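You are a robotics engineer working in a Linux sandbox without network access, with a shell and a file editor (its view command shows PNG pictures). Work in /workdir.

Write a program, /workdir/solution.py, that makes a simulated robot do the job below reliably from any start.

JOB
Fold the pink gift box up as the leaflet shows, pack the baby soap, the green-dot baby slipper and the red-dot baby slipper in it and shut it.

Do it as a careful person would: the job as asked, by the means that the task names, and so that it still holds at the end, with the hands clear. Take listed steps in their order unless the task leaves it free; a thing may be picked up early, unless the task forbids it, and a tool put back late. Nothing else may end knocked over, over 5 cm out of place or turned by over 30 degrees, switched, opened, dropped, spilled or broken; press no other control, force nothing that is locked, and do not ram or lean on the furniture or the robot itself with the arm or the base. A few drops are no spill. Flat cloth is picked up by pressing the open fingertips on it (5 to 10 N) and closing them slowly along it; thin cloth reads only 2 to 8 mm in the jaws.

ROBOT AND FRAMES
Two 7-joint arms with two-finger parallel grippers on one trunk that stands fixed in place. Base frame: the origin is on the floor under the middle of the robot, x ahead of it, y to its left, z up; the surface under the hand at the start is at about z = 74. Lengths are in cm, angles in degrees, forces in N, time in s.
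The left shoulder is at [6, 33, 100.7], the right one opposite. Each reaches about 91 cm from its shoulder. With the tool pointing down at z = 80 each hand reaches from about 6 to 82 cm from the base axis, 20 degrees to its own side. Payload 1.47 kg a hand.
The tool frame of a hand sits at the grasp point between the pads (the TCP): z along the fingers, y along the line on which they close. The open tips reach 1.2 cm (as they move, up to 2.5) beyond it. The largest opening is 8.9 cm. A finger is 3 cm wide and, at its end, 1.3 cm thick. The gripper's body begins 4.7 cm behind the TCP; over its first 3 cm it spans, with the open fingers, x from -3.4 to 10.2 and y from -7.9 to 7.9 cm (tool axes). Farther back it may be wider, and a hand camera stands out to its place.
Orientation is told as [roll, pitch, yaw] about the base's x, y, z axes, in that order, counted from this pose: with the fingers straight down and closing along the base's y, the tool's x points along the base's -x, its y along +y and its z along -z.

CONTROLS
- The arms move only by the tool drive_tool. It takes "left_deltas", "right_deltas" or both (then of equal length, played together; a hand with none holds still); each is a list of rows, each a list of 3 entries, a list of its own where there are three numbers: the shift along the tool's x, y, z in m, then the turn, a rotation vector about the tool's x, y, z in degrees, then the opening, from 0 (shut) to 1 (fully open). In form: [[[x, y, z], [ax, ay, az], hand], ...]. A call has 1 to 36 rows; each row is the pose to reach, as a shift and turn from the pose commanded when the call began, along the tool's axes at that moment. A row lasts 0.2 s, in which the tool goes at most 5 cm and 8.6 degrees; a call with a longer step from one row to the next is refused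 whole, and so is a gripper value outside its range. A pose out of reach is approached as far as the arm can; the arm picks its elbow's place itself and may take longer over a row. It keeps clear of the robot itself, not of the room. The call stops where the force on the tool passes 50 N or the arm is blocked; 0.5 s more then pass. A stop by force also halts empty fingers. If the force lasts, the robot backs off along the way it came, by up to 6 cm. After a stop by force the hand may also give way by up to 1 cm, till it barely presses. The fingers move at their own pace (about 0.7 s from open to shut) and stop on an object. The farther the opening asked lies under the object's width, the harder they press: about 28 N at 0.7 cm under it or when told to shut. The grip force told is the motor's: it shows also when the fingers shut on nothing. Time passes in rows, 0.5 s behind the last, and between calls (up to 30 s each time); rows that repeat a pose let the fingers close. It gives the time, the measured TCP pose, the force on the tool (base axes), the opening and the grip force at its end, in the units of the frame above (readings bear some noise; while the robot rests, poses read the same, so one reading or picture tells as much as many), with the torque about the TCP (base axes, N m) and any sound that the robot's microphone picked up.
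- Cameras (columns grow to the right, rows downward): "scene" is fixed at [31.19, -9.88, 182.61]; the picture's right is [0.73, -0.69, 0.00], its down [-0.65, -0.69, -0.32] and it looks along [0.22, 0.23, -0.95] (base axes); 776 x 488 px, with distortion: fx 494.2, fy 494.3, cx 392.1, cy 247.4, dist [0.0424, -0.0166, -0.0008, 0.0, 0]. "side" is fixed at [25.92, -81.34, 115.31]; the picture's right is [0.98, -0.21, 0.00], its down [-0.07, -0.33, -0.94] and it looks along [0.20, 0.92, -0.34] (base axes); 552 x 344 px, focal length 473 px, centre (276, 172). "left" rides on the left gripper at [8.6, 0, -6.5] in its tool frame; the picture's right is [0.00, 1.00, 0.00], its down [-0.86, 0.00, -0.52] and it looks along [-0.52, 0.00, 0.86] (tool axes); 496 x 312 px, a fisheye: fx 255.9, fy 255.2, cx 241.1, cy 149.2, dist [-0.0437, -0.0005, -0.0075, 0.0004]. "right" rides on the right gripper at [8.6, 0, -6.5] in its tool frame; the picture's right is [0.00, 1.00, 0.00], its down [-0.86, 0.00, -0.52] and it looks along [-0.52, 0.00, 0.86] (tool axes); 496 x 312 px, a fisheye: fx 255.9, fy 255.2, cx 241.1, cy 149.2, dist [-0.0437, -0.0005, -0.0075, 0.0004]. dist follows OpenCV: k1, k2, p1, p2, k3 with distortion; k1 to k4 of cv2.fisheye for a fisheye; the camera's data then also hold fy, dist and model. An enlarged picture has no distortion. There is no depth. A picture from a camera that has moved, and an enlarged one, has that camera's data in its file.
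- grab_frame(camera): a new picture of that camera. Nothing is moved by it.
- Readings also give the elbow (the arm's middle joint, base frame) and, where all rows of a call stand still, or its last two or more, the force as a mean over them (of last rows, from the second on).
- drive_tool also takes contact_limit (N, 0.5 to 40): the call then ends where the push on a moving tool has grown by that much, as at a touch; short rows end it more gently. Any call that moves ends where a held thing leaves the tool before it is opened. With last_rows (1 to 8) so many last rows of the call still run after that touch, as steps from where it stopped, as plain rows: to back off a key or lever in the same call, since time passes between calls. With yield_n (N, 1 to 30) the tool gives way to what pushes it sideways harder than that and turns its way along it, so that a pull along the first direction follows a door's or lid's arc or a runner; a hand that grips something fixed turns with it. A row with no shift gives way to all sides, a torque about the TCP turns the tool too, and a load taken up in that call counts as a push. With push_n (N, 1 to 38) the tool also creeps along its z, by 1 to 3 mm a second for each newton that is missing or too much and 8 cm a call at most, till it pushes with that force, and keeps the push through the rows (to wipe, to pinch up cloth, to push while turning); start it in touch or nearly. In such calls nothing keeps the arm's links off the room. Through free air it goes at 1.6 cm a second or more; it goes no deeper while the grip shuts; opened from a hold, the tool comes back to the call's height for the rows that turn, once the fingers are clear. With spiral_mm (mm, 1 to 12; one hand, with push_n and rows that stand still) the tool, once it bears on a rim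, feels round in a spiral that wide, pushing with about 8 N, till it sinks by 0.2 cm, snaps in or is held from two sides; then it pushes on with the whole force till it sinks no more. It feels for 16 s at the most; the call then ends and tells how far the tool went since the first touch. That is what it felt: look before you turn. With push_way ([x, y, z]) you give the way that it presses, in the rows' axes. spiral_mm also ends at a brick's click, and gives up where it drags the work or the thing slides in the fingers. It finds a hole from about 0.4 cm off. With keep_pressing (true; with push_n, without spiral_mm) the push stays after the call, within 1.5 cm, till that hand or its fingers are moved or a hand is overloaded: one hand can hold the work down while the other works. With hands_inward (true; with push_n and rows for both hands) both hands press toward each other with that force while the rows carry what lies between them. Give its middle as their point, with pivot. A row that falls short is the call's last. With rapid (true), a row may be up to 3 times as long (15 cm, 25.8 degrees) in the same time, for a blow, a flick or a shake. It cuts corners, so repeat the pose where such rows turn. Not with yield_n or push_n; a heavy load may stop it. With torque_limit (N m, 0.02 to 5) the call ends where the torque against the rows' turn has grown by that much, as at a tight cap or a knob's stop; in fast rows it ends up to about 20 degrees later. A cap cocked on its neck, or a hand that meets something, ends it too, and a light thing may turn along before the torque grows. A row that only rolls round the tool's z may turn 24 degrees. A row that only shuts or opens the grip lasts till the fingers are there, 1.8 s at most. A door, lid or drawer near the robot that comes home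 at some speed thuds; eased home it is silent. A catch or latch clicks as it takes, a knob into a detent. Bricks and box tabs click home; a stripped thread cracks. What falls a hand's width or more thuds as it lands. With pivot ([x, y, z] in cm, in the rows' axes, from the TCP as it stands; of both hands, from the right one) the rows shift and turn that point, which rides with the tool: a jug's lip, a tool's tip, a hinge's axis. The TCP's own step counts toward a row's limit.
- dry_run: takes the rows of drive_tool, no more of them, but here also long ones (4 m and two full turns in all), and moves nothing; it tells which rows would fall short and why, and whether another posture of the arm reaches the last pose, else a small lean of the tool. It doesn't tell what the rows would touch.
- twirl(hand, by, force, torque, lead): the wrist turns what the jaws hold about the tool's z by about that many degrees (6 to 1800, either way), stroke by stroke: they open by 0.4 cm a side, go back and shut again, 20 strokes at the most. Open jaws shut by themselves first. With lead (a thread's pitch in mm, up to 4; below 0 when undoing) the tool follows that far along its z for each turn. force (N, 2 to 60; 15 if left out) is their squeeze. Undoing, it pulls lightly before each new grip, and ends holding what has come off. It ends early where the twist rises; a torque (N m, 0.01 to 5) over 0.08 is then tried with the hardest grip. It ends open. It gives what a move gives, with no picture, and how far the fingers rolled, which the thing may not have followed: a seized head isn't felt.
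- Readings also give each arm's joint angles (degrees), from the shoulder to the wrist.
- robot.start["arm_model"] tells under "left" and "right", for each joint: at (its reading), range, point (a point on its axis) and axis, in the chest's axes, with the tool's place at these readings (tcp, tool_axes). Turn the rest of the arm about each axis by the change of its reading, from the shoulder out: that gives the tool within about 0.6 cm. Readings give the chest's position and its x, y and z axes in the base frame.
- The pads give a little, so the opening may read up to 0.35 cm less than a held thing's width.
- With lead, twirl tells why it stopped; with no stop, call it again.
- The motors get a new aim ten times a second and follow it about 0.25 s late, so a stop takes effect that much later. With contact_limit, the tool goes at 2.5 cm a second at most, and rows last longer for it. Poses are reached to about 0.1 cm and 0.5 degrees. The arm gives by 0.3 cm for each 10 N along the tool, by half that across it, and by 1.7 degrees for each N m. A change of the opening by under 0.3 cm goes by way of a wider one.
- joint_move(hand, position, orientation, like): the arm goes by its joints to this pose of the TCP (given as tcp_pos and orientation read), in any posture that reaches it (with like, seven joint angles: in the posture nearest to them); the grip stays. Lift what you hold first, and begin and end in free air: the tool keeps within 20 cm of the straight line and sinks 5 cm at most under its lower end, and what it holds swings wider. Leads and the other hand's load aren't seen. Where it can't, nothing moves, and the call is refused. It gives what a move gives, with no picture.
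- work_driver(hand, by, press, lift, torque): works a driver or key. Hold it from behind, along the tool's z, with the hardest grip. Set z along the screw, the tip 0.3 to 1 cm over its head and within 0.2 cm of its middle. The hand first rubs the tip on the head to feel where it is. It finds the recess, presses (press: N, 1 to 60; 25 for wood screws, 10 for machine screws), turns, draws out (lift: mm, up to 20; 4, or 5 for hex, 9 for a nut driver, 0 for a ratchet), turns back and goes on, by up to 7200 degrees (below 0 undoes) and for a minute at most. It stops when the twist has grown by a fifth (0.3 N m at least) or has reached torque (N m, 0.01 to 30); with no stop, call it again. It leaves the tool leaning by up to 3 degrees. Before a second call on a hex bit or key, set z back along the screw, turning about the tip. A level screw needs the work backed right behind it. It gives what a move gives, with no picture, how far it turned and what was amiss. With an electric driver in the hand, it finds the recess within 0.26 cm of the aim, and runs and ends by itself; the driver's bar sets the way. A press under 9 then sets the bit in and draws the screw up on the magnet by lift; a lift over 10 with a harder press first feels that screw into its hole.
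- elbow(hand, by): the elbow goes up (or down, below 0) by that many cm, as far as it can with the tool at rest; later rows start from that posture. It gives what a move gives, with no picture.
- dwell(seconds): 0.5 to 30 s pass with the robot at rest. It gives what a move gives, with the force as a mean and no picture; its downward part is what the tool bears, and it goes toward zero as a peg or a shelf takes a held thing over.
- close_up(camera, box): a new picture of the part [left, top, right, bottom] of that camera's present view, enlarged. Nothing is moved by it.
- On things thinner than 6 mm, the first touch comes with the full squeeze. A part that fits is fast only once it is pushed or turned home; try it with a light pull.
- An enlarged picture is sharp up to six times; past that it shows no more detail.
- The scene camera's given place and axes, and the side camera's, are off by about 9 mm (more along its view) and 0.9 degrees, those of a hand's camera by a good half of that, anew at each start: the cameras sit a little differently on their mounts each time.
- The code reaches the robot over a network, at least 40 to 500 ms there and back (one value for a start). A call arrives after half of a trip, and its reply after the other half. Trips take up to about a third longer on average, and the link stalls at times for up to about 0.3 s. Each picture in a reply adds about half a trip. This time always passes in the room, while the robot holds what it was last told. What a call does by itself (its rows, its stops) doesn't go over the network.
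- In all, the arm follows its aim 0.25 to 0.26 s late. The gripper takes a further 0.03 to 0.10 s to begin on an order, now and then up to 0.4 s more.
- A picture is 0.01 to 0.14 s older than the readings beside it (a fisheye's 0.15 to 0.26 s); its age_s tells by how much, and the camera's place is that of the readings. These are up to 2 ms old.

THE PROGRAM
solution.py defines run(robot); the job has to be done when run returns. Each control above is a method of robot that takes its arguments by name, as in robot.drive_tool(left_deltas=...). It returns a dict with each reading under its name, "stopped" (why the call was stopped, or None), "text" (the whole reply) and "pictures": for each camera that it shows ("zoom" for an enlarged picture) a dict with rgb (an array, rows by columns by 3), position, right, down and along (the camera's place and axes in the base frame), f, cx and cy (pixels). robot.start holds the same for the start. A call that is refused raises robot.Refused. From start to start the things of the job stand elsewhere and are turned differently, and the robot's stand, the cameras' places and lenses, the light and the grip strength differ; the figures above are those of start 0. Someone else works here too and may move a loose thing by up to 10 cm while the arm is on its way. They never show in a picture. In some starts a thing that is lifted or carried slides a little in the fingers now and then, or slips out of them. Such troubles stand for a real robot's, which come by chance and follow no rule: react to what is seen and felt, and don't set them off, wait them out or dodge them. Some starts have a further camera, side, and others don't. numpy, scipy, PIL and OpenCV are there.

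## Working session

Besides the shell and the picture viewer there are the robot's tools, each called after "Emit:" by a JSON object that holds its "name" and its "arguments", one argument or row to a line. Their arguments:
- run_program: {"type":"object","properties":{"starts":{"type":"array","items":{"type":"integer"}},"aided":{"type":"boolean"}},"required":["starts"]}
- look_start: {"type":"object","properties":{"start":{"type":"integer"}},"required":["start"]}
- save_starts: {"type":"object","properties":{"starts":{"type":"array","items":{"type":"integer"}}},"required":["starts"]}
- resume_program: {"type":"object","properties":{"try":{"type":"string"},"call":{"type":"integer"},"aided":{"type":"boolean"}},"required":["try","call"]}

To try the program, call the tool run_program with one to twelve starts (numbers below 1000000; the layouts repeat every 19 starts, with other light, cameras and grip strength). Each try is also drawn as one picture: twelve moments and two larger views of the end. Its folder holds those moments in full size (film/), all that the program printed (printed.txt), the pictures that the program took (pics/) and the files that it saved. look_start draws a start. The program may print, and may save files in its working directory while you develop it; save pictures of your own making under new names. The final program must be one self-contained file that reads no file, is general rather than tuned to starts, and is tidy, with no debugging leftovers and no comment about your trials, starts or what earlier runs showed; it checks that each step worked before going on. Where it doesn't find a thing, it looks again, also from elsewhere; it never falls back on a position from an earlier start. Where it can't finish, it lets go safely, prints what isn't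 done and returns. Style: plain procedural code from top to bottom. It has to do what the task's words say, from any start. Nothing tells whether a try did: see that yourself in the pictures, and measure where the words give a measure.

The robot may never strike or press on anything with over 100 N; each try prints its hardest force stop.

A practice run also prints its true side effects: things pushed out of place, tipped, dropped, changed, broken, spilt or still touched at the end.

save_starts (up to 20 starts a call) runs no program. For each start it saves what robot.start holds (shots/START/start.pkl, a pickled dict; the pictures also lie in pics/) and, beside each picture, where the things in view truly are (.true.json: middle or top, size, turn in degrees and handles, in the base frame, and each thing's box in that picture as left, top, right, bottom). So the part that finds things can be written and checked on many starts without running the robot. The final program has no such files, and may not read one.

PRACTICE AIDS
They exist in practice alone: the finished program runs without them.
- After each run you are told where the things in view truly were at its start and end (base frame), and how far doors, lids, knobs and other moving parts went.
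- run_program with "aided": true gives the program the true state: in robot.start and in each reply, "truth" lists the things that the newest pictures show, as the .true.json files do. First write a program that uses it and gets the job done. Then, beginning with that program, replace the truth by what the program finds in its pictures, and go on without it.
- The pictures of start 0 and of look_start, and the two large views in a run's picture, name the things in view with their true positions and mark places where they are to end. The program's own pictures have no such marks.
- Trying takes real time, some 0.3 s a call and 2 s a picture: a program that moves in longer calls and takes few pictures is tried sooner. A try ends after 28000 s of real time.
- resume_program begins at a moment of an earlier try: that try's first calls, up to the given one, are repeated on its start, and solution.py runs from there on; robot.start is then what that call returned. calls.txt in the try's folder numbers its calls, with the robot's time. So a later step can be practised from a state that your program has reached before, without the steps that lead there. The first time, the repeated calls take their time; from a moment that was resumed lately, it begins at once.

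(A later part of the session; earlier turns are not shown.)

```bash
cd /workdir/dev; cat plan.py carry.py
```

```text
LOOKOUTS = ((55, 23, 48, 20), (48, 14, 44, 90), (42, 18, 42, 165))
HAND_ROOM = [ring([(-24, -14), (24, -14), (29, -8), (29, 2), (26, 8), (25, 22), (18, 22), (14, 17), (-14, 17), (-24, 14), (-26, 8), (-29, 2), (-29, -8)])]
FINGER_ROOM = [ring(both_halves([(5.2, -2), (5.2, 2)]))]
ANCHORS = [vec(x, y, CARD) for x, y in both_halves([(6, -9.3), (13, -8.8), (20.7, -2.5), (20.7, 2.5), (12.8, 9), (12, 19), (6, 21), (5.5, 26.7)])]
ARM_ROOM, WRIST_ROOM = 48.5, 14.5


def overviews():
    """Pictures of the table from above, again and again from one more pair of places."""
    views = []
    for hand in HANDS:
        rise(hand, 30, OPEN)
    for x, y, height, bearing in LOOKOUTS * 2:
        for side in (1, -1):
            R = axes(side * bearing, 25, side * bearing + 180)
            swing_to(hand_of(side), Pose(vec(x, -side * y, S.table + height) - R @ vec(8.6, 0, -6.5), R, OPEN))
        views = views[-4:] + [look(hand) for hand in HANDS]
        yield views


def survey(first=False):
    """Find the blank and the items. The first survey also calibrates the cameras and maps the table."""
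    for views in overviews():
        if first and len(views) < 2 * len(LOOKOUTS):
            continue
        S.box, match = fit(views, BLANK, "pink", search_blank(views), calibrate=first)
        if match > 0.75 and all(find_item(views, item) for item in ITEMS):
            return map_table(views) if first else None
    raise Trouble("the blank, the soap and the two slippers were not all found")


def footprint(faces, place):
    return shadow(GRID.shape, [(placed(face, place)[:, 1::-1] - GRID[0, 0, ::-1]) / CELL for face in faces]) > 0


def item_cells(items):
    return np.any([footprint(item.faces, S.places[item.name]) for item in items], axis=0)


def gaps(taken):
    """For each cell, how far it is from the cells that are taken; among them it is below zero."""
    outside, inside = (cv2.distanceTransform(mask.astype(np.uint8), cv2.DIST_L2, 5) for mask in (~taken, taken))
    return (outside - inside) * CELL


def map_table(views):
    """Note the table's front edge, the wall at its left and how far each cell is from the things that are to stay where they are."""
    bare = grown(gaps(~bare_table(views)) > 1, 1)
    S.edge = CELL * np.percentile(bare.argmax(0)[bare.any(0)], 25)
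    free = bare | grown(footprint(BLANK, S.box), 0.5) | grown(item_cells(ITEMS), 1.5) | (GRID[..., 0] < S.edge + 1)
    S.room = gaps(~grown(free, 1.5) | (GRID[..., 0] < 14)) - 1.5
    S.wall = np.median(np.where(bare, GRID[..., 1], 0).max(1)[np.abs(GRID[:, 0, 0] - S.edge - 20) < 15])


def least_gap(distances, faces, heading):
    """For each place on the map, the least of a map of distances under a thing that is set down there."""
    return cv2.erode(distances, stamp(faces, heading, 0, 181).astype(np.uint8))


def away_from(place):
    return np.linalg.norm(GRID - place[:2], axis=-1)


def cheapest(cost):
    return GRID[np.unravel_index(cost.argmin(), cost.shape)]


def crowding(faces, heading):
    """The cost of each place for a thing: high near what has to stay, lower near the items, which can be moved."""
    return 3 * np.maximum(3 - least_gap(S.room, faces, heading), 0) + np.clip(2.5 - least_gap(gaps(item_cells(ITEMS)), faces, heading), 0, 2.5)


def plan_station():
    """The place where the box is folded and packed, with room for the hands and the arms."""
    x, y = GRID.transpose(2, 0, 1)
    cost = crowding(HAND_ROOM, -90) + 4 * np.maximum(y + ARM_ROOM - S.wall, 0) + 0.3 * away_from((47, S.wall - ARM_ROOM - 1))
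    return (*cheapest(cost + 100 * ((x < S.edge + 7.5) | (x < 45)) + 20 * np.maximum(x - 47.5, 0)), -90)


def plan_outset(station):
    """The place where the flat blank lies for its first fold."""
    cost = crowding(BLANK, -90) + 0.3 * away_from((42, station[1]))
    return (*cheapest(cost + 100 * (GRID[..., 0] < max(S.edge + 8.5, 35))), -90)


def plan_way(goal):
    """Places for the blank, in short steps from where it lies to a goal, that keep it clear of things and on the table."""
    swing = wrapped(goal[2] - S.box[2])
    headings = S.box[2] + swing * np.r_[np.zeros(8), np.linspace(0, 1, 2 + int(abs(swing) / 5)), np.ones(8)]
    costs = {heading: crowding(BLANK, heading) + 0.15 * np.maximum(S.edge - least_gap(GRID[..., 0], BLANK, heading), 0) for heading in set(headings)}
    totals = [100 * away_from(S.box)]
    for heading, point in zip(headings, np.linspace(S.box[:2], goal[:2], len(headings))):
        totals.append(cv2.erode(totals[-1], np.ones((5, 5), np.uint8)) + costs[heading] + 0.04 * away_from(point))
    way = [(*goal[:2], headings[-1])]
    for heading, total in zip(headings[::-1], totals[:0:-1]):
        way.append((*cheapest(total + 1e4 * (away_from(way[-1]) > 1.5)), heading))
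    return np.array([S.box] + way[::-1])


def plan_stroke(way):
    """Two spots far apart on the blank for the left and the right hand, and the part of a way that they can cover on the table."""
    def merit(pair):
        left, right = (np.array([placed(anchor, place)[:2] for place in way]) for anchor in pair)
        good = (left[:, 1] - right[:, 1] > 22) & (np.abs(way[:, 2] - way[0, 2]) < 95)
        for hand, track in zip(HANDS, (left, right)):
            stretch = np.linalg.norm(track - SHOULDERS[hand], axis=1)
            good &= (track[:, 0] > S.edge + 2.5) & (stretch > 28) & (stretch < 69)
        return np.argmin(np.r_[good, False]), np.min(left[:, 1] - right[:, 1])

    pair = max((pair for pair in permutations(ANCHORS, 2) if np.linalg.norm(pair[0] - pair[1]) > 30), key=merit)
    return way[:max(merit(pair)[0], 6)], pair


def plan_parking(item, hand, needed):
    """A place on the table for an item, outside the cells that are needed, where the hand can set it down and take it up again."""
    others = gaps(item_cells([other for other in ITEMS if other is not item]))
    spare = np.minimum(gaps(needed), GRID[..., 0] - S.edge).astype(np.float32)
    stretch = away_from(SHOULDERS[hand])
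    cost = 0.04 * away_from(S.places[item.name]) + 2 * np.maximum(stretch - 65, 0) + np.maximum(28 - stretch, 0) + 0.5 * np.maximum(GRID[..., 1] + WRIST_ROOM - S.wall, 0)

    def score(heading):
        fixed, loose = (least_gap(distances, item.faces + FINGER_ROOM, heading) for distances in (S.room, others))
        return -(cost + 3 * np.maximum(2.4 - least_gap(spare, item.faces, heading), 0) + 3 * np.maximum(1.5 - np.minimum(fixed, loose - 1.5), 0)
                 + 0.4 * np.maximum(7 - fixed, 0))

    return best_place(score, range(0, 180, 30))[0]


def around(place, height, camera, opening):
    """Fingers on both sides of an item whose underside is at a height above the table. Near the wall the wrist leans away from it."""
    roll = np.clip(2.3 * (place[1] + WRIST_ROOM - S.wall), 0, 12) * cs(camera)[0]
    R = turn((*cs(camera), 0), roll) @ axes(camera, 8, camera)
    return tip_at((place[0], place[1], S.table + height + 1.1), R, 5.0)._replace(width=opening)


def holds_item(hand):
    return S.aim[hand].width == GRIP and S.read[hand + "_width"] > GRIP + 0.8


def camera_bearing(hand, place):
    """Of the two ways to grip an item across, the one that suits the wrist and keeps the camera off the wall."""
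    def cost(camera):
        room = S.room.flat[away_from(place[:2] + 11 * vec(*cs(camera))).argmin()]
        twist, swing = (abs(wrapped(camera - bearing)) for bearing in (outward(hand, place), bearing_of(S.aim[hand].R[:, 0])))
        return max(twist - 125, 0) ** 2 / 200 + np.clip(6 - room, 0, 8) / 2 + swing / 500

    return min((place[2] + 90, place[2] - 90), key=cost)


def pick(hand, item, height):
    """Come down on an item, looking at it twice on the way, and lift it."""
    place = S.places[item.name]
    swing_to(hand, around(place, 13, camera_bearing(hand, place), OPEN))
    if not find_item([look(hand)], item):
        raise Trouble(f"the {item.name} is not where it was")
    place = S.places[item.name]
    camera = camera_bearing(hand, place)
    swing_to(hand, around(place, 13, camera, OPEN))
    go(hand, [around(place, 4.5, camera, OPEN)])
    place, match = fit([look(hand)], item.faces, item.colour, place, CLOSE_SPANS)
    if match < 0.5:
        raise Trouble(f"the {item.name} is not under the hand")
    camera += wrapped(2 * (place[2] + 90 - camera)) / 2
    go(hand, [around(place, 3.5, camera, 7.4)], rest=1)
    go(hand, [around(place, 0, camera, 7.4)], contact_limit=6)
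    go(hand, [around(place, 0, camera, opening) for opening in (6, 5.3, 4.6, GRIP)], rest=3)
    go(hand, [around(place, z, camera, GRIP) for z in (1, height)], step=2)
    if not holds_item(hand):
        raise Trouble(f"the {item.name} is not between the fingers")


def release(hand, height):
    rise(hand, height, min(S.read[hand + "_width"] + 1.0, OPEN))


def set_down(hand, item, place, height):
    """Carry an item at a height to a place on the table and let go of it there."""
    camera = camera_bearing(hand, place)
    glide(hand, around(place, height, camera, GRIP))
    drive({hand: [around(place, 0, camera, GRIP)]}, contact_limit=4)
    release(hand, 12)
    S.places[item.name] = place


def park(item, needed):
    """Move an item out of the way."""
    hand = min(HANDS, key=lambda hand: np.hypot(*np.subtract(S.places[item.name][:2], SHOULDERS[hand])))
    place = plan_parking(item, hand, needed)
    pick(hand, item, 4.5)
    set_down(hand, item, place, 4.5)


def blank_is_there(hands):
    """Look again from close by, and note where exactly the blank lies."""
    place, match = fit([look(hand) for hand in hands], BLANK, "pink", S.box)
    x, y, heading = in_box(place)
    S.box = place
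    return match > 0.55 and np.hypot(x, y) < 1.5 and abs(heading) < 5


def slide_blank(way):
    """Press the blank with both hands and slide it along a way, as far as they can go."""
    way, anchors = plan_stroke(way)
    middle = (way[0, 2] + way[-1, 2]) / 2
    ways = {}
    for hand, anchor, camera in zip(HANDS, anchors, (65, -65)):
        ways[hand] = [touching(placed(anchor, place), UP, axes(camera + place[2] - middle, 8, camera + place[2] - middle)) for place in way]
        swing_to(hand, shifted(ways[hand][0], z=20))
    drive({hand: [shifted(ways[hand][0], z=8)] for hand in HANDS})
    if not blank_is_there(HANDS):
        return
    for hand in HANDS:
        press(hand, ways[hand][0], 14)
    pressed = {hand: [shifted(pose, z=S.aim[hand].p[2] - ways[hand][0].p[2]) for pose in ways[hand]] for hand in HANDS}
    stopped = drive(pressed, step=1.0, swing=3, rest=1)
    drive({hand: [shifted(S.aim[hand], z=z) for z in (1, 10)] for hand in HANDS})
    if stopped:
        raise Trouble(f"the blank could not be slid: {stopped}")


def lay_out(station):
    """Clear the items from where the box is worked on, and slide the blank to where it can be folded."""
    for _ in range(12):
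        outset = plan_outset(station)
        x, y, heading = in_box(outset)
        ready = abs(x) < 4 and -3 < y < 1.5 and abs(heading) < 7
        way = np.array([S.box]) if ready else plan_way(outset)
        swept = np.any([footprint(BLANK, place) for place in way], axis=0)
        needed = gaps(swept & ~grown(footprint(BLANK, S.box), 0.5) | footprint(HAND_ROOM, station))
        in_the_way = [item for item in ITEMS if needed[item_cells([item])].min() < 0.4]
        if ready and not in_the_way:
            return
        try:
            for item in in_the_way:
                park(item, swept | footprint(HAND_ROOM, station))
            if not in_the_way:
                slide_blank(way)
        except Trouble as trouble:
            print(f"Trying again, as {trouble}.")
            let_go()
        survey()
    raise Trouble("the blank could not be laid out for folding")


def let_go():
    """Lower whatever item is held till it rests, open the fingers and draw the hands up."""
    for hand in HANDS:
        if holds_item(hand):
            drive({hand: [shifted(S.aim[hand], z=S.table + 3.4 - S.aim[hand].p[2])]}, contact_limit=4)
        release(hand, 15)
```

```bash
cd /workdir/dev; cat fold.py pack.py main.py
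```

```text
def work(side, poses, **options):
    """Lead the hand of one side through poses that are given for the right-hand side of the box."""
    move(hand_of(side), [mirrored(pose, side) for pose in poses], **options)


def box_force(hand):
    return turn(UP, S.box[2]).T @ force(hand)


def holds_card(hand):
    return 0.14 < S.read[hand + "_width"] < 0.7


def step_aside(side):
    """Draw the hand back beside the box and bring its arm into the plain posture."""
    hand, plain = hand_of(side), on_box(mirrored(tip_at((22, -2, 17), axes(30, 15, 0)), side))
    here = S.aim[hand]
    go(hand, [here._replace(p=plain.p + 6 * (here.R - plain.R)[:, 2])])
    swing_to(hand, plain)
    go(hand, [plain])


def bears_on_card(hand, seconds):
    """Keep still while a crease sets, and feel whether the panel pushes back."""
    wait(seconds)
    return np.linalg.norm(force(hand)) > 0.35


def crease(side, panel, approach, push, seconds, retreat):
    """Push a panel so far over that it springs back to about a right angle."""
    for _ in range(2):
        work(side, approach, step=2.5)
        work(side, push, step=0.9)
        felt = bears_on_card(hand_of(side), seconds)
        work(side, retreat, step=1.8)
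        if felt:
            return
    raise Trouble(f"the {panel} could not be folded")


def on_arc(hinge, outward, radius, angle):
    """A point of a panel that is folded up by an angle, and the normal of its lower face."""
    c, s = cs(angle)
    outward = np.asarray(outward, float)
    return vec(*hinge, CARD / 2) + radius * (c * outward + s * UP), s * outward - c * UP


def on_front_edge(angle, low, push):
    """The outer finger of the open hand at the blank's front edge, as that swings up about the back crease."""
    point = on_arc((6, FLOOR_Y), (0, -1, 0), 2 * FLOOR_Y + WALL, angle)[0]
    return tip_at(point + vec(0, push, -low), axes(0, 2.5, -90), OPEN, 1)


def prise_front(newtons):
    """Lift the flat front edge by the grip of a finger's pad that is pressed against it."""
    move("right", on_front_edge(0, -1.5, -0.7))
    for low in np.arange(CARD / 2, 0.7, 0.06):
        move("right", on_front_edge(0, low, -0.7), step=0.5, rest=3)
        if force("right")[2] > 1.5:
            break
    depth = 0.4
    for _ in range(5):
        move("right", on_front_edge(0, low, depth), step=0.25, rest=2)
        push = box_force("right")
        missing = newtons + push[1] + 0.3 * push[2]
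        if missing < 0.8:
            break
        depth += min(missing / 9, 0.6)
    way, angle = [], 0.0
    while angle < 35:
        angle += min(0.19 + angle / 8, 2.2)
        way.append(on_front_edge(angle, low + depth * cs(angle)[1], depth * cs(angle)[0]))
    move("right", way)
    move("right", [shifted(pose, y=-0.5) for pose in way[-3:-10:-3]] + [shifted(way[-9], y=-2.5)], step=2)


def pinch_front(tilt=0.0, width=0.0):
    """Pose that grips the upright front wall while the floor is tilted up about the back crease."""
    crease = on_arc((6, FLOOR_Y), (0, -1, 0), 2 * FLOOR_Y, tilt)[0]
    return tip_at(crease + 3.0 * UP, axes(0), width)


BACK_HOLD = touching((-3, 11, CARD), UP, axes(90, 28, 90), OPEN)
FLAP_HOLD = touching((-21.8, 0, CARD), UP, axes(180, 15, 180), OPEN)


def hold_blank():
    """Hold the flat blank down by its back wall. Gives whether it still lies where it was seen."""
    swing_to("left", Pose(vec(45, 24, S.table + 26), on_box(BACK_HOLD).R, OPEN))
    swing_to("right", Pose(vec(40, -18, S.table + 26), on_box(on_front_edge(0, 0, 0)).R, OPEN))
    move("left", shifted(BACK_HOLD, z=8))
    move("right", on_front_edge(0, -14, -1.5))
    press("left", on_box(BACK_HOLD), 18)
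    return blank_is_there(["right"])


def lift_walls(station):
    """Fold the floor up against the held back wall, then set it down at the station with both long walls raised."""
    for newtons in (6, 8, 10):
        move("right", on_front_edge(0, -14, -1.5))
        prise_front(newtons)
        move("right", [on_front_edge(0, -0.3, -0.7), on_front_edge(0, -0.3, 0.3)], step=2)
        move("right", [on_front_edge(angle, 1.4, push) for angle, push in ((6, 0.8), (12, 0.8), (18, 0.7), (24, 0.6), (30, 0.5))], step=0.5)
        move("right", [on_front_edge(angle, 0.3 + angle / 30, 0.3) for angle in (36, 42, 48, 54, 60, 65)] + [pinch_front(76, OPEN)], step=0.9)
        move("right", [pinch_front(76, width) for width in (5, 2.5, 0)], rest=4)
        if holds_card("right"):
            break
        move("right", [pinch_front(76, OPEN)] * 4 + [shifted(pinch_front(76, OPEN), y=-14, z=4)])
    else:
        raise Trouble("the front wall could not be lifted")
    move("right", [pinch_front(tilt) for tilt in (82, 88, 93, 97)], step=1.2, rest=6)
    move("right", [pinch_front(tilt) for tilt in range(90, 49, -5)], step=1.2)
    move("left", [shifted(BACK_HOLD, z=0.5), shifted(BACK_HOLD, y=-2, z=5), shifted(BACK_HOLD, x=-12, y=-3, z=18), shifted(FLAP_HOLD, y=6, z=20)], step=2.5)
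    move("right", [pinch_front(tilt) for tilt in range(45, 4, -5)], step=1.2)
    S.box = station
    move("right", [pinch_front(5), pinch_front(0)], step=1.2, swing=2.5, rest=2)
    if not holds_card("right"):
        raise Trouble("the front wall slipped out of the fingers")


def on_front(angle):
    """The open hand's outer finger against the outer face of the front wall."""
    point, normal = on_arc((-5, -FLOOR_Y), (0, -1, 0), 4.8, angle)
    return tip_at(point + normal * CARD / 2, axes(0, 10, -90), OPEN, 1)


def on_back(angle, x, radius, lean, toward):
    """Shut fingers on the outer face of the back wall or of the lid, which stand at an angle."""
    point, normal = on_arc((x, FLOOR_Y), (0, 1, 0), radius, angle)
    return touching(point + normal * CARD / 2, normal, axes(90, lean, toward))


BACK_WAY = [on_back(*stage) for stage in (
    (29, 11.8, 13.5, 62, 22), (42, 11.8, 13, 62, 22), (55, 11.5, 12.5, 60, 20), (68, 10.5, 12, 56, 20), (80, 9, 12, 52, 20), (92, 8, 11, 46, 20),
    (104, 7, 10, 40, 22), (116, 6, 9, 34, 26), (128, 5, 8, 28, 32), (139, 4, 7.5, 23, 40), (151, 3, 7.2, 19, 45))]


def crease_walls():
    """Bend the front and the back wall so far over that they spring back to upright."""
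    move("left", shifted(FLAP_HOLD, z=4))
    press("left", on_box(FLAP_HOLD), 20)
    move("right", [pinch_front(0, width) for width in (3, 6, OPEN)] + [shifted(pinch_front(0, OPEN), y=-1.5)], step=2.5)
    crease(1, "front wall", [shifted(on_front(55), y=-2.5)], [on_front(angle) for angle in np.linspace(58, 157, 10)], 6,
           [on_front(angle) for angle in (135, 120, 100, 80)] + [shifted(on_front(70), y=-1.5, z=z) for z in (0, 9)])
    crease(1, "back wall", [tip_at((22, 3, 16), axes(60, 30, 0)), shifted(BACK_WAY[0], x=7, z=4), shifted(BACK_WAY[0], x=6)], BACK_WAY, 6,
           BACK_WAY[-2:2:-1] + [shifted(BACK_WAY[3], x=7, y=1)])
    step_aside(1)


def front_grip(width=0.0, lift=0.0):
    return tip_at((5.5, -FLOOR_Y, 3.4 + lift), axes(0, 10, 0), width)


def hold_front(side):
    """Pinch the upright front wall, which holds the box and sets it square."""
    work(side, [shifted(front_grip(5, 11), x=2), front_grip(5, 5), front_grip(5)], step=2.5)
    work(side, [front_grip(width) for width in (3, 1.5, 0)], rest=3)
    work(side, [front_grip(0, -0.2)], rest=2)
    if not holds_card(hand_of(side)):
        raise Trouble("the front wall is not between the fingers")


def leave_front(side):
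    work(side, [front_grip(width) for width in (2, 5, 5)] + [front_grip(5, 5), shifted(front_grip(5, 12), x=2)], step=3)
    step_aside(side)


def lid_grip(width=0.0, back=0.0, y=0.0, z=0.0):
    R = axes(0, 50, 0)
    return tip_at(vec(7.7, FLOOR_Y - 0.15 + y, 14.1 + z) - back * R[:, 2], R)._replace(width=width)


def hold_lid(side):
    """Pinch the lid at its upper corner, which keeps the back wall upright."""
    work(side, [lid_grip(OPEN, 13, 1.7), lid_grip(OPEN, 0, 1.7)], step=2.5)
    work(side, [lid_grip(width, 0, width * 0.2) for width in (7, 5, 3.5, 2, 1, 0)], step=0.25, rest=3)
    work(side, [lid_grip(z=-0.3)], rest=2)
    if not holds_card(hand_of(side)):
        raise Trouble("the lid is not between the fingers")


def leave_lid(side):
    work(side, [lid_grip(width) for width in (2, 5, 5)] + [lid_grip(5, 12, 0.5), shifted(lid_grip(5, 12), y=-4)], step=3)
    step_aside(side)


def on_ear(angle, end):
    """Shut fingers on the outer face of the ear of the back (+1) or front (-1) wall."""
    if end > 0:
        wall, height = 84, 1.9
        R = axes(*(np.interp(angle, (20, 60, 90, 120, 140), values) for values in ((105, 92, 70, 70, 70), (52, 47, 42, 42, 42), (-40, -40, -35, -15, -10))))
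    else:
        wall, height, R = 90, 2.4, axes(-50, 30, 0)
    c, s = cs(angle)
    tilt = turn((1, 0, 0), end * (wall - 90))
    normal = tilt @ vec(s, end * c, 0)
    point = vec(10.5, end * FLOOR_Y, 0) + tilt @ vec(4.5 * c, -end * 4.5 * s, height + 2.2 * s * np.radians(wall - 90))
    return touching(point + normal * CARD / 2, normal, R)


def fold_ears(side):
    """Push the two ears of one side so far in that they spring back to a right angle."""
    for end in (1, -1):
        start = on_ear(-28 if end > 0 else -22, end)
        crease(side, "ear", [shifted(start, x=5, z=4), shifted(start, x=4), start], [on_ear(angle, end) for angle in np.linspace(-10, 141, 14)], 4,
               [on_ear(angle, end) for angle in (120, 100, 80, 60)] + [shifted(on_ear(60, end), x=7, z=4)])
    step_aside(side)


def across_wall(out):
    """Fingers that close across the side wall, with the wrist leant outward and clear of the lid."""
    return turn((0, 1, 0), out) @ axes(90, 22, -90)


def on_flap_edge(angle, depth, out=18, width=0.0):
    """The back of the inner finger against the free edge of the side flap."""
    R = across_wall(out)
    point = on_arc((FLOOR_X, -3.0), (1, 0, 0), FLAP - depth, angle)[0]
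    return tip_at(point + R @ vec(0, 1.33, 2.2), R, width, -1)


def tipped(pose, angle):
    """A pose that rides with the box as its far end is tipped up about the crease at the near end."""
    R, crease = turn((0, 1, 0), angle), vec(FLOOR_X, 0, 0)
    return Pose(crease + R @ (pose.p - crease), R @ pose.R, pose.width)


def raise_side(side):
    """Tip the box, so that a finger gets under the edge of the side flap, and swing that flap upright."""
    hand, holder = hand_of(side), hand_of(-side)
    for newtons in (3.5, 4.5, 5.5):
        work(side, [shifted(on_flap_edge(13, -1.2), z=5), on_flap_edge(13, -1.2)])
        work(-side, [tipped(front_grip(), 6.5)], swing=1.5, rest=2)
        depth = 0.0
        for _ in range(6):
            work(side, [on_flap_edge(13, depth)], step=0.3, rest=2)
            missing = newtons - side * box_force(hand)[0]
            if missing < 0.8:
                break
            depth += min(missing / 9, 0.4)
        drive({holder: [on_box(mirrored(tipped(front_grip(0, -0.2), angle), -side)) for angle in (4.4, 2.2, 0)],
               hand: [on_box(mirrored(on_flap_edge(angle, depth + 0.1), side)) for angle in (15, 17, 19)]}, step=0.3)
        work(side, [on_flap_edge(26, depth + 0.2)] + [on_flap_edge(angle, depth + 0.3, out) for angle, out in ((34, 18), (42, 18), (52, 18), (65, 15), (80, 10), (93, 10))], step=0.6)
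        felt = bears_on_card(hand, 3)
        work(side, [on_flap_edge(75, 0.6, 12), on_flap_edge(55, 0.3), on_flap_edge(42, -1.5), shifted(on_flap_edge(42, -1.5), x=1, z=8)], step=2)
        if felt:
            return step_aside(side)
    raise Trouble("a side wall could not be raised")


def on_inner_wall(angle, width, out):
    """The inner finger on the inner wall, which is rolled over from upright by an angle."""
    c, s = cs(angle)
    hinge = vec(FLOOR_X, -2.6, RIM) + 0.68 * vec(-cs(angle / 2)[1], 0, cs(angle / 2)[0])
    normal = vec(c, 0, s)
    return touching(hinge + 4.4 * vec(-s, 0, c) + normal * CARD / 2, normal, across_wall(out), width, (-1,))


def astride(width, z, out=0):
    """One finger on each side of the double wall."""
    return tip_at((FLOOR_X + CARD / 2 - max(width, 0.96) / 2, -1.7, z), across_wall(out), width)


def roll_side(side):
    """Roll the inner wall over the ears, squeeze it upright low down and press its tabs into the slots."""
    hand = hand_of(side)
    work(side, [shifted(on_flap_edge(40, -1.5), x=1, z=6), on_flap_edge(40, -1.0)])
    work(side, [on_flap_edge(*stage) for stage in ((46, 0.4), (55, 0.6, 18, 1), (65, 0.7, 15, 3), (78, 0.7, 10, 5), (92, 0.7, 10, 7.2))], step=0.8)
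    work(side, [on_inner_wall(*stage) for stage in ((30, 7.2, 10), (65, 7.2, 10), (90, 7.2, 10), (105, 6.6, 10), (120, 5.9, 8), (135, 4.8, 5))], step=0.7)
    work(side, [astride(5.2, 3.4, 3), astride(5.4, 2.6)], step=0.5)
    work(side, [astride(width, np.interp(width, (1, 2.4, 3.6, 5.2), (1.85, 1.55, 1.75, 2.5))) for width in np.arange(5.2, 0, -0.4)] + [astride(0, 1.85)], rest=4)
    if not 0.45 < S.read[hand + "_width"] < 1.4:
        raise Trouble("an inner wall did not roll over")
    clicks = S.clicks + 2
    bear_down(hand, 38, 1.0, lambda: S.clicks >= clicks)
    top = touching((10.25, -3.0, RIM + 0.27), UP, across_wall(0))
    go(hand, [measured(hand)._replace(width=0)], step=0.6)
    work(side, [astride(0, 1.6)._replace(width=3.5)], rest=2)
    work(side, [astride(0, 8.5)._replace(width=3.5), shifted(top, z=1.6)], step=2, rest=2)
    press(hand, on_box(mirrored(top, side)), 21)
    work(side, [shifted(top, z=2), shifted(top, x=5, z=8)])
    step_aside(side)
    if S.clicks < clicks - 1:
        raise Trouble("the tabs of an inner wall did not click into their slots")


def fold_box():
    survey(first=True)
    station = plan_station()
    for _ in range(3):
        lay_out(station)
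        if hold_blank():
            break
        survey()
    else:
        raise Trouble("the blank could not be held down")
    lift_walls(station)
    crease_walls()
    hold_front(1)
    move("left", [shifted(FLAP_HOLD, z=0.5), shifted(FLAP_HOLD, y=-4, z=11)], step=2.5)
    step_aside(-1)
    fold_ears(-1)
    hold_front(-1)
    leave_front(1)
    fold_ears(1)
    raise_side(1)
    hold_front(1)
    leave_front(-1)
    raise_side(-1)
    hold_lid(-1)
    leave_front(1)
    roll_side(1)
    hold_lid(1)
    leave_lid(-1)
    roll_side(-1)
    leave_lid(1)


def over_box(x, y, height, opening, camera=-90):
    """The pose that holds an item at a place in the box's frame, by default with the camera away from the lid."""
    return around(placed(vec(x, y, 0), S.box), height, S.box[2] + camera, opening)


def find_box(view):
    """Note where the folded box stands, from a picture that shows its front and its sides."""
    place, match = fit([view], BOX, "pink", S.box, CLOSE_SPANS)
    if match < 0.4:
        place, match = fit([view], BOX, "pink", search_box([view]), CLOSE_SPANS)
    if match < 0.4:
        raise Trouble("the box is not where it was")
    S.box = place


def round_lid(side, ys, opening):
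    """Pass beside the box, wide of the lid's wings."""
    for y in ys:
        glide(hand_of(side), over_box(29 * side, y, 9 if opening == GRIP else 13, opening, -90 - 50 * side))


def look_into_box(side):
    """Take a picture from over the box with the empty hand, and note where the box stands."""
    hand = hand_of(side)
    glide(hand, over_box(0, -5, 16, OPEN))
    view = look(hand)
    round_lid(side, [-7], OPEN)
    step_aside(side)
    find_box(view)
    return view


def put_in(side, item):
    """Bring the held item over its spot, see how it sits in the fingers, lower it and let go."""
    hand, (x, y, drop) = hand_of(side), item.spot
    glide(hand, over_box(x, -4, 9, GRIP))
    go(hand, [over_box(x, -2, 8, GRIP)])
    view, held = look(hand), placed(vec(x, -2, 0), S.box)
    guesses = [(*held[:2], S.box[2] + heading, 8) for heading in (0, 180)]
    place, match = max((fit([view], item.faces, item.colour, guess, CLOSE_SPANS) for guess in guesses), key=lambda found: found[1])
    slid, sagged = in_box(place)[1] + 2, 8 - place[3]
    if not holds_item(hand) or match < 0.5 or abs(slid) > 2.2 or sagged > 1.2:
        raise Trouble(f"the {item.name} has slipped in the fingers")
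    find_box(view)
    go(hand, [over_box(x, y - slid - 1, 8, GRIP), over_box(x, y - slid, 7.5, GRIP)], step=1.2)
    drive({hand: [over_box(x, y - slid, CARD + drop, GRIP)]}, step=0.5, contact_limit=4)
    if measured(hand).p[2] > over_box(x, y, 3.3, GRIP).p[2] or not holds_item(hand):
        raise Trouble(f"the {item.name} did not go down into the box")
    release(hand, 11)


def lies_in_box(view, item):
    """Whether the item is at its spot, or else anywhere on the box's floor."""
    spot = placed(vec(*item.spot[:2], 0), S.box)
    if colour_share(view, item.faces, item.colour, (*spot[:2], S.box[2], CARD)) > 0.4:
        return True
    return find_item([view], item) and (np.abs(in_box(S.places[item.name])[:2]) < (8.5, 4.5)).all()


def pack(item):
    for _ in range(4):
        origin = S.places[item.name]
        x, y, _ = in_box(origin)
        side = 1 if x > 0 else -1
        hand, detour = hand_of(side), [-7, y] if y > 0 else [-7]
        try:
            round_lid(side, detour, OPEN)
            pick(hand, item, 9)
            round_lid(side, detour[::-1], GRIP)
            put_in(side, item)
        except Trouble as trouble:
            print(f"Trying again, as {trouble}.")
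            rise(hand, 13, GRIP if holds_item(hand) else S.aim[hand].width)
            if holds_item(hand):
                round_lid(side, detour, GRIP)
                set_down(hand, item, origin, 9)
            if abs(in_box((*S.aim[hand].p[:2], 0))[0]) > 12:
                round_lid(side, detour[::-1], OPEN)
        if lies_in_box(look_into_box(side), item):
            return
        found = any(find_item(views, item) for views in overviews())
        for side in (1, -1):
            glide(hand_of(side), over_box(27 * side, -7, 30, OPEN, -90 - 50 * side))
            step_aside(side)
        if not found:
            break
    raise Trouble(f"the {item.name} could not be put into the box")


def on_tuck(angle):
    """Shut fingers on the outer face of the tuck flap, which is folded forward from upright by an angle."""
    c, s = cs(angle)
    normal = vec(0, c, s)
    point = vec(-2.5, FLOOR_Y, RIM + LID) + 4.3 * vec(0, -s, c)
    return touching(point + normal * CARD / 2, normal, turn((1, 0, 0), np.interp(angle, (0, 150), (-8, 22))) @ axes(0, 25, 0))


def on_wing(angle):
    """Shut fingers on the outer face of the lid's wing, which is folded forward by an angle."""
    c, s = cs(angle)
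    normal = vec(s, c, 0)
    point = vec(9.7, FLOOR_Y, 11.0) + 3.7 * vec(c, -s, 0)
    toward = np.interp(angle, (0, 60, 140), (10, -15, -30))
    return touching(point + normal * CARD / 2, normal, axes(toward, 55, toward))


def fold_tuck():
    start = on_tuck(-25)
    crease(1, "tuck flap", [shifted(start, x=20, y=-8, z=8), shifted(start, z=6), start], [on_tuck(angle) for angle in np.linspace(-10, 118, 13)], 4,
           [on_tuck(angle) for angle in (100, 80, 55)] + [shifted(on_tuck(55), x=18, y=-4, z=4)])
    step_aside(1)


def fold_wing(side, most):
    start = on_wing(-30)
    crease(side, "lid's wing", [shifted(start, x=5, y=-5, z=3), shifted(start, x=5), start], [on_wing(angle) for angle in np.linspace(-10, most, 14)], 4,
           [on_wing(angle) for angle in (120, 100, 80, 60)] + [shifted(on_wing(60), x=6, z=2)])
    step_aside(side)


def on_lid(angle, radius):
    """A point on the outer face of the lid, which is lowered from upright by an angle."""
    c, s = cs(angle)
    return vec(0, FLOOR_Y, RIM) + radius * vec(0, -s, c) + CARD / 2 * vec(0, c, s)


def over_corner(angle, tuck, width=4.0):
    """One fingertip on the lid and one on the tuck flap, so that both are led at once."""
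    R = turn((1, 0, 0), np.interp(angle, (0, 65), (-12, 25))) @ axes(0, 0, 0)
    normals = np.array([cs(angle), cs(angle + tuck)])
    corner = on_lid(angle, LID)[1:] - CARD / 2 * normals[0]
    back = np.linalg.solve(normals, normals @ corner + CARD / 2 - (0, width * normals[1] @ R[1:, 1]))
    return tip_at((2.0, *back), R, width, -1)


def on_lid_top(angle, width, lean):
    return tip_at(on_lid(angle, 7.9) + (2, 0, 0), turn((1, 0, 0), lean) @ axes(0), width, -1)


def lower_lid():
    """Lead the lid down with the tuck flap bent in, until that is behind the front wall; then press the lid home."""
    start = over_corner(0, 66)
    work(-1, [shifted(start, x=16, y=-4, z=7), shifted(start, y=0.6, z=5), shifted(start, y=0.6, z=2)], step=2.5)
    work(-1, [start, over_corner(0, 92), over_corner(3, 116)], step=0.5)
    work(-1, [over_corner(angle, np.interp(angle, (30, 60), (116, 121))) for angle in np.linspace(8, 70, 14)], step=0.5)
    work(-1, [on_lid_top(*stage) for stage in ((71, 4.6, 25), (72, 5.5, 24), (73, 6.5, 22), (74, 7.5, 19), (76, 8, 15), (84, 8, 10), (92, 8, 10))], step=0.4, rest=2)
    bear_down("left", 7, 0.3)
    work(-1, [on_lid_top(80, 8, 10), shifted(on_lid_top(80, 8, 10), z=8)], step=1.5)
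    step_aside(-1)


def lid_is_down():
    """Whether the box, seen from the side, has the outline of a shut one."""
    return fit([look("right")], BOX, "pink", S.box, CLOSE_SPANS)[1] > 0.75


def shut_box():
    hold_lid(-1)
    fold_tuck()
    fold_wing(1, 141)
    hold_front(1)
    leave_lid(-1)
    fold_wing(-1, 152)
    leave_front(1)
    look_into_box(1)
    lower_lid()
    if not lid_is_down():
        raise Trouble("the lid did not stay shut")


def run(robot):
    S.robot = robot
    note(robot.start)
    S.aim = {hand: measured(hand)._replace(width=OPEN) for hand in HANDS}
    steps = [("fold the box", fold_box)] + [(f"pack the {item.name}", partial(pack, item)) for item in ITEMS] + [("shut the box", shut_box)]
    for done, (_, step) in enumerate(steps):
        try:
            step()
        except (Trouble, robot.Refused) as trouble:
            print(f"Stopped, as {trouble}. Not done: {'; '.join(name for name, _ in steps[done:])}.")
            with suppress(Trouble, robot.Refused):
                let_go()
            return
    print("The box is folded, packed and shut.")
```

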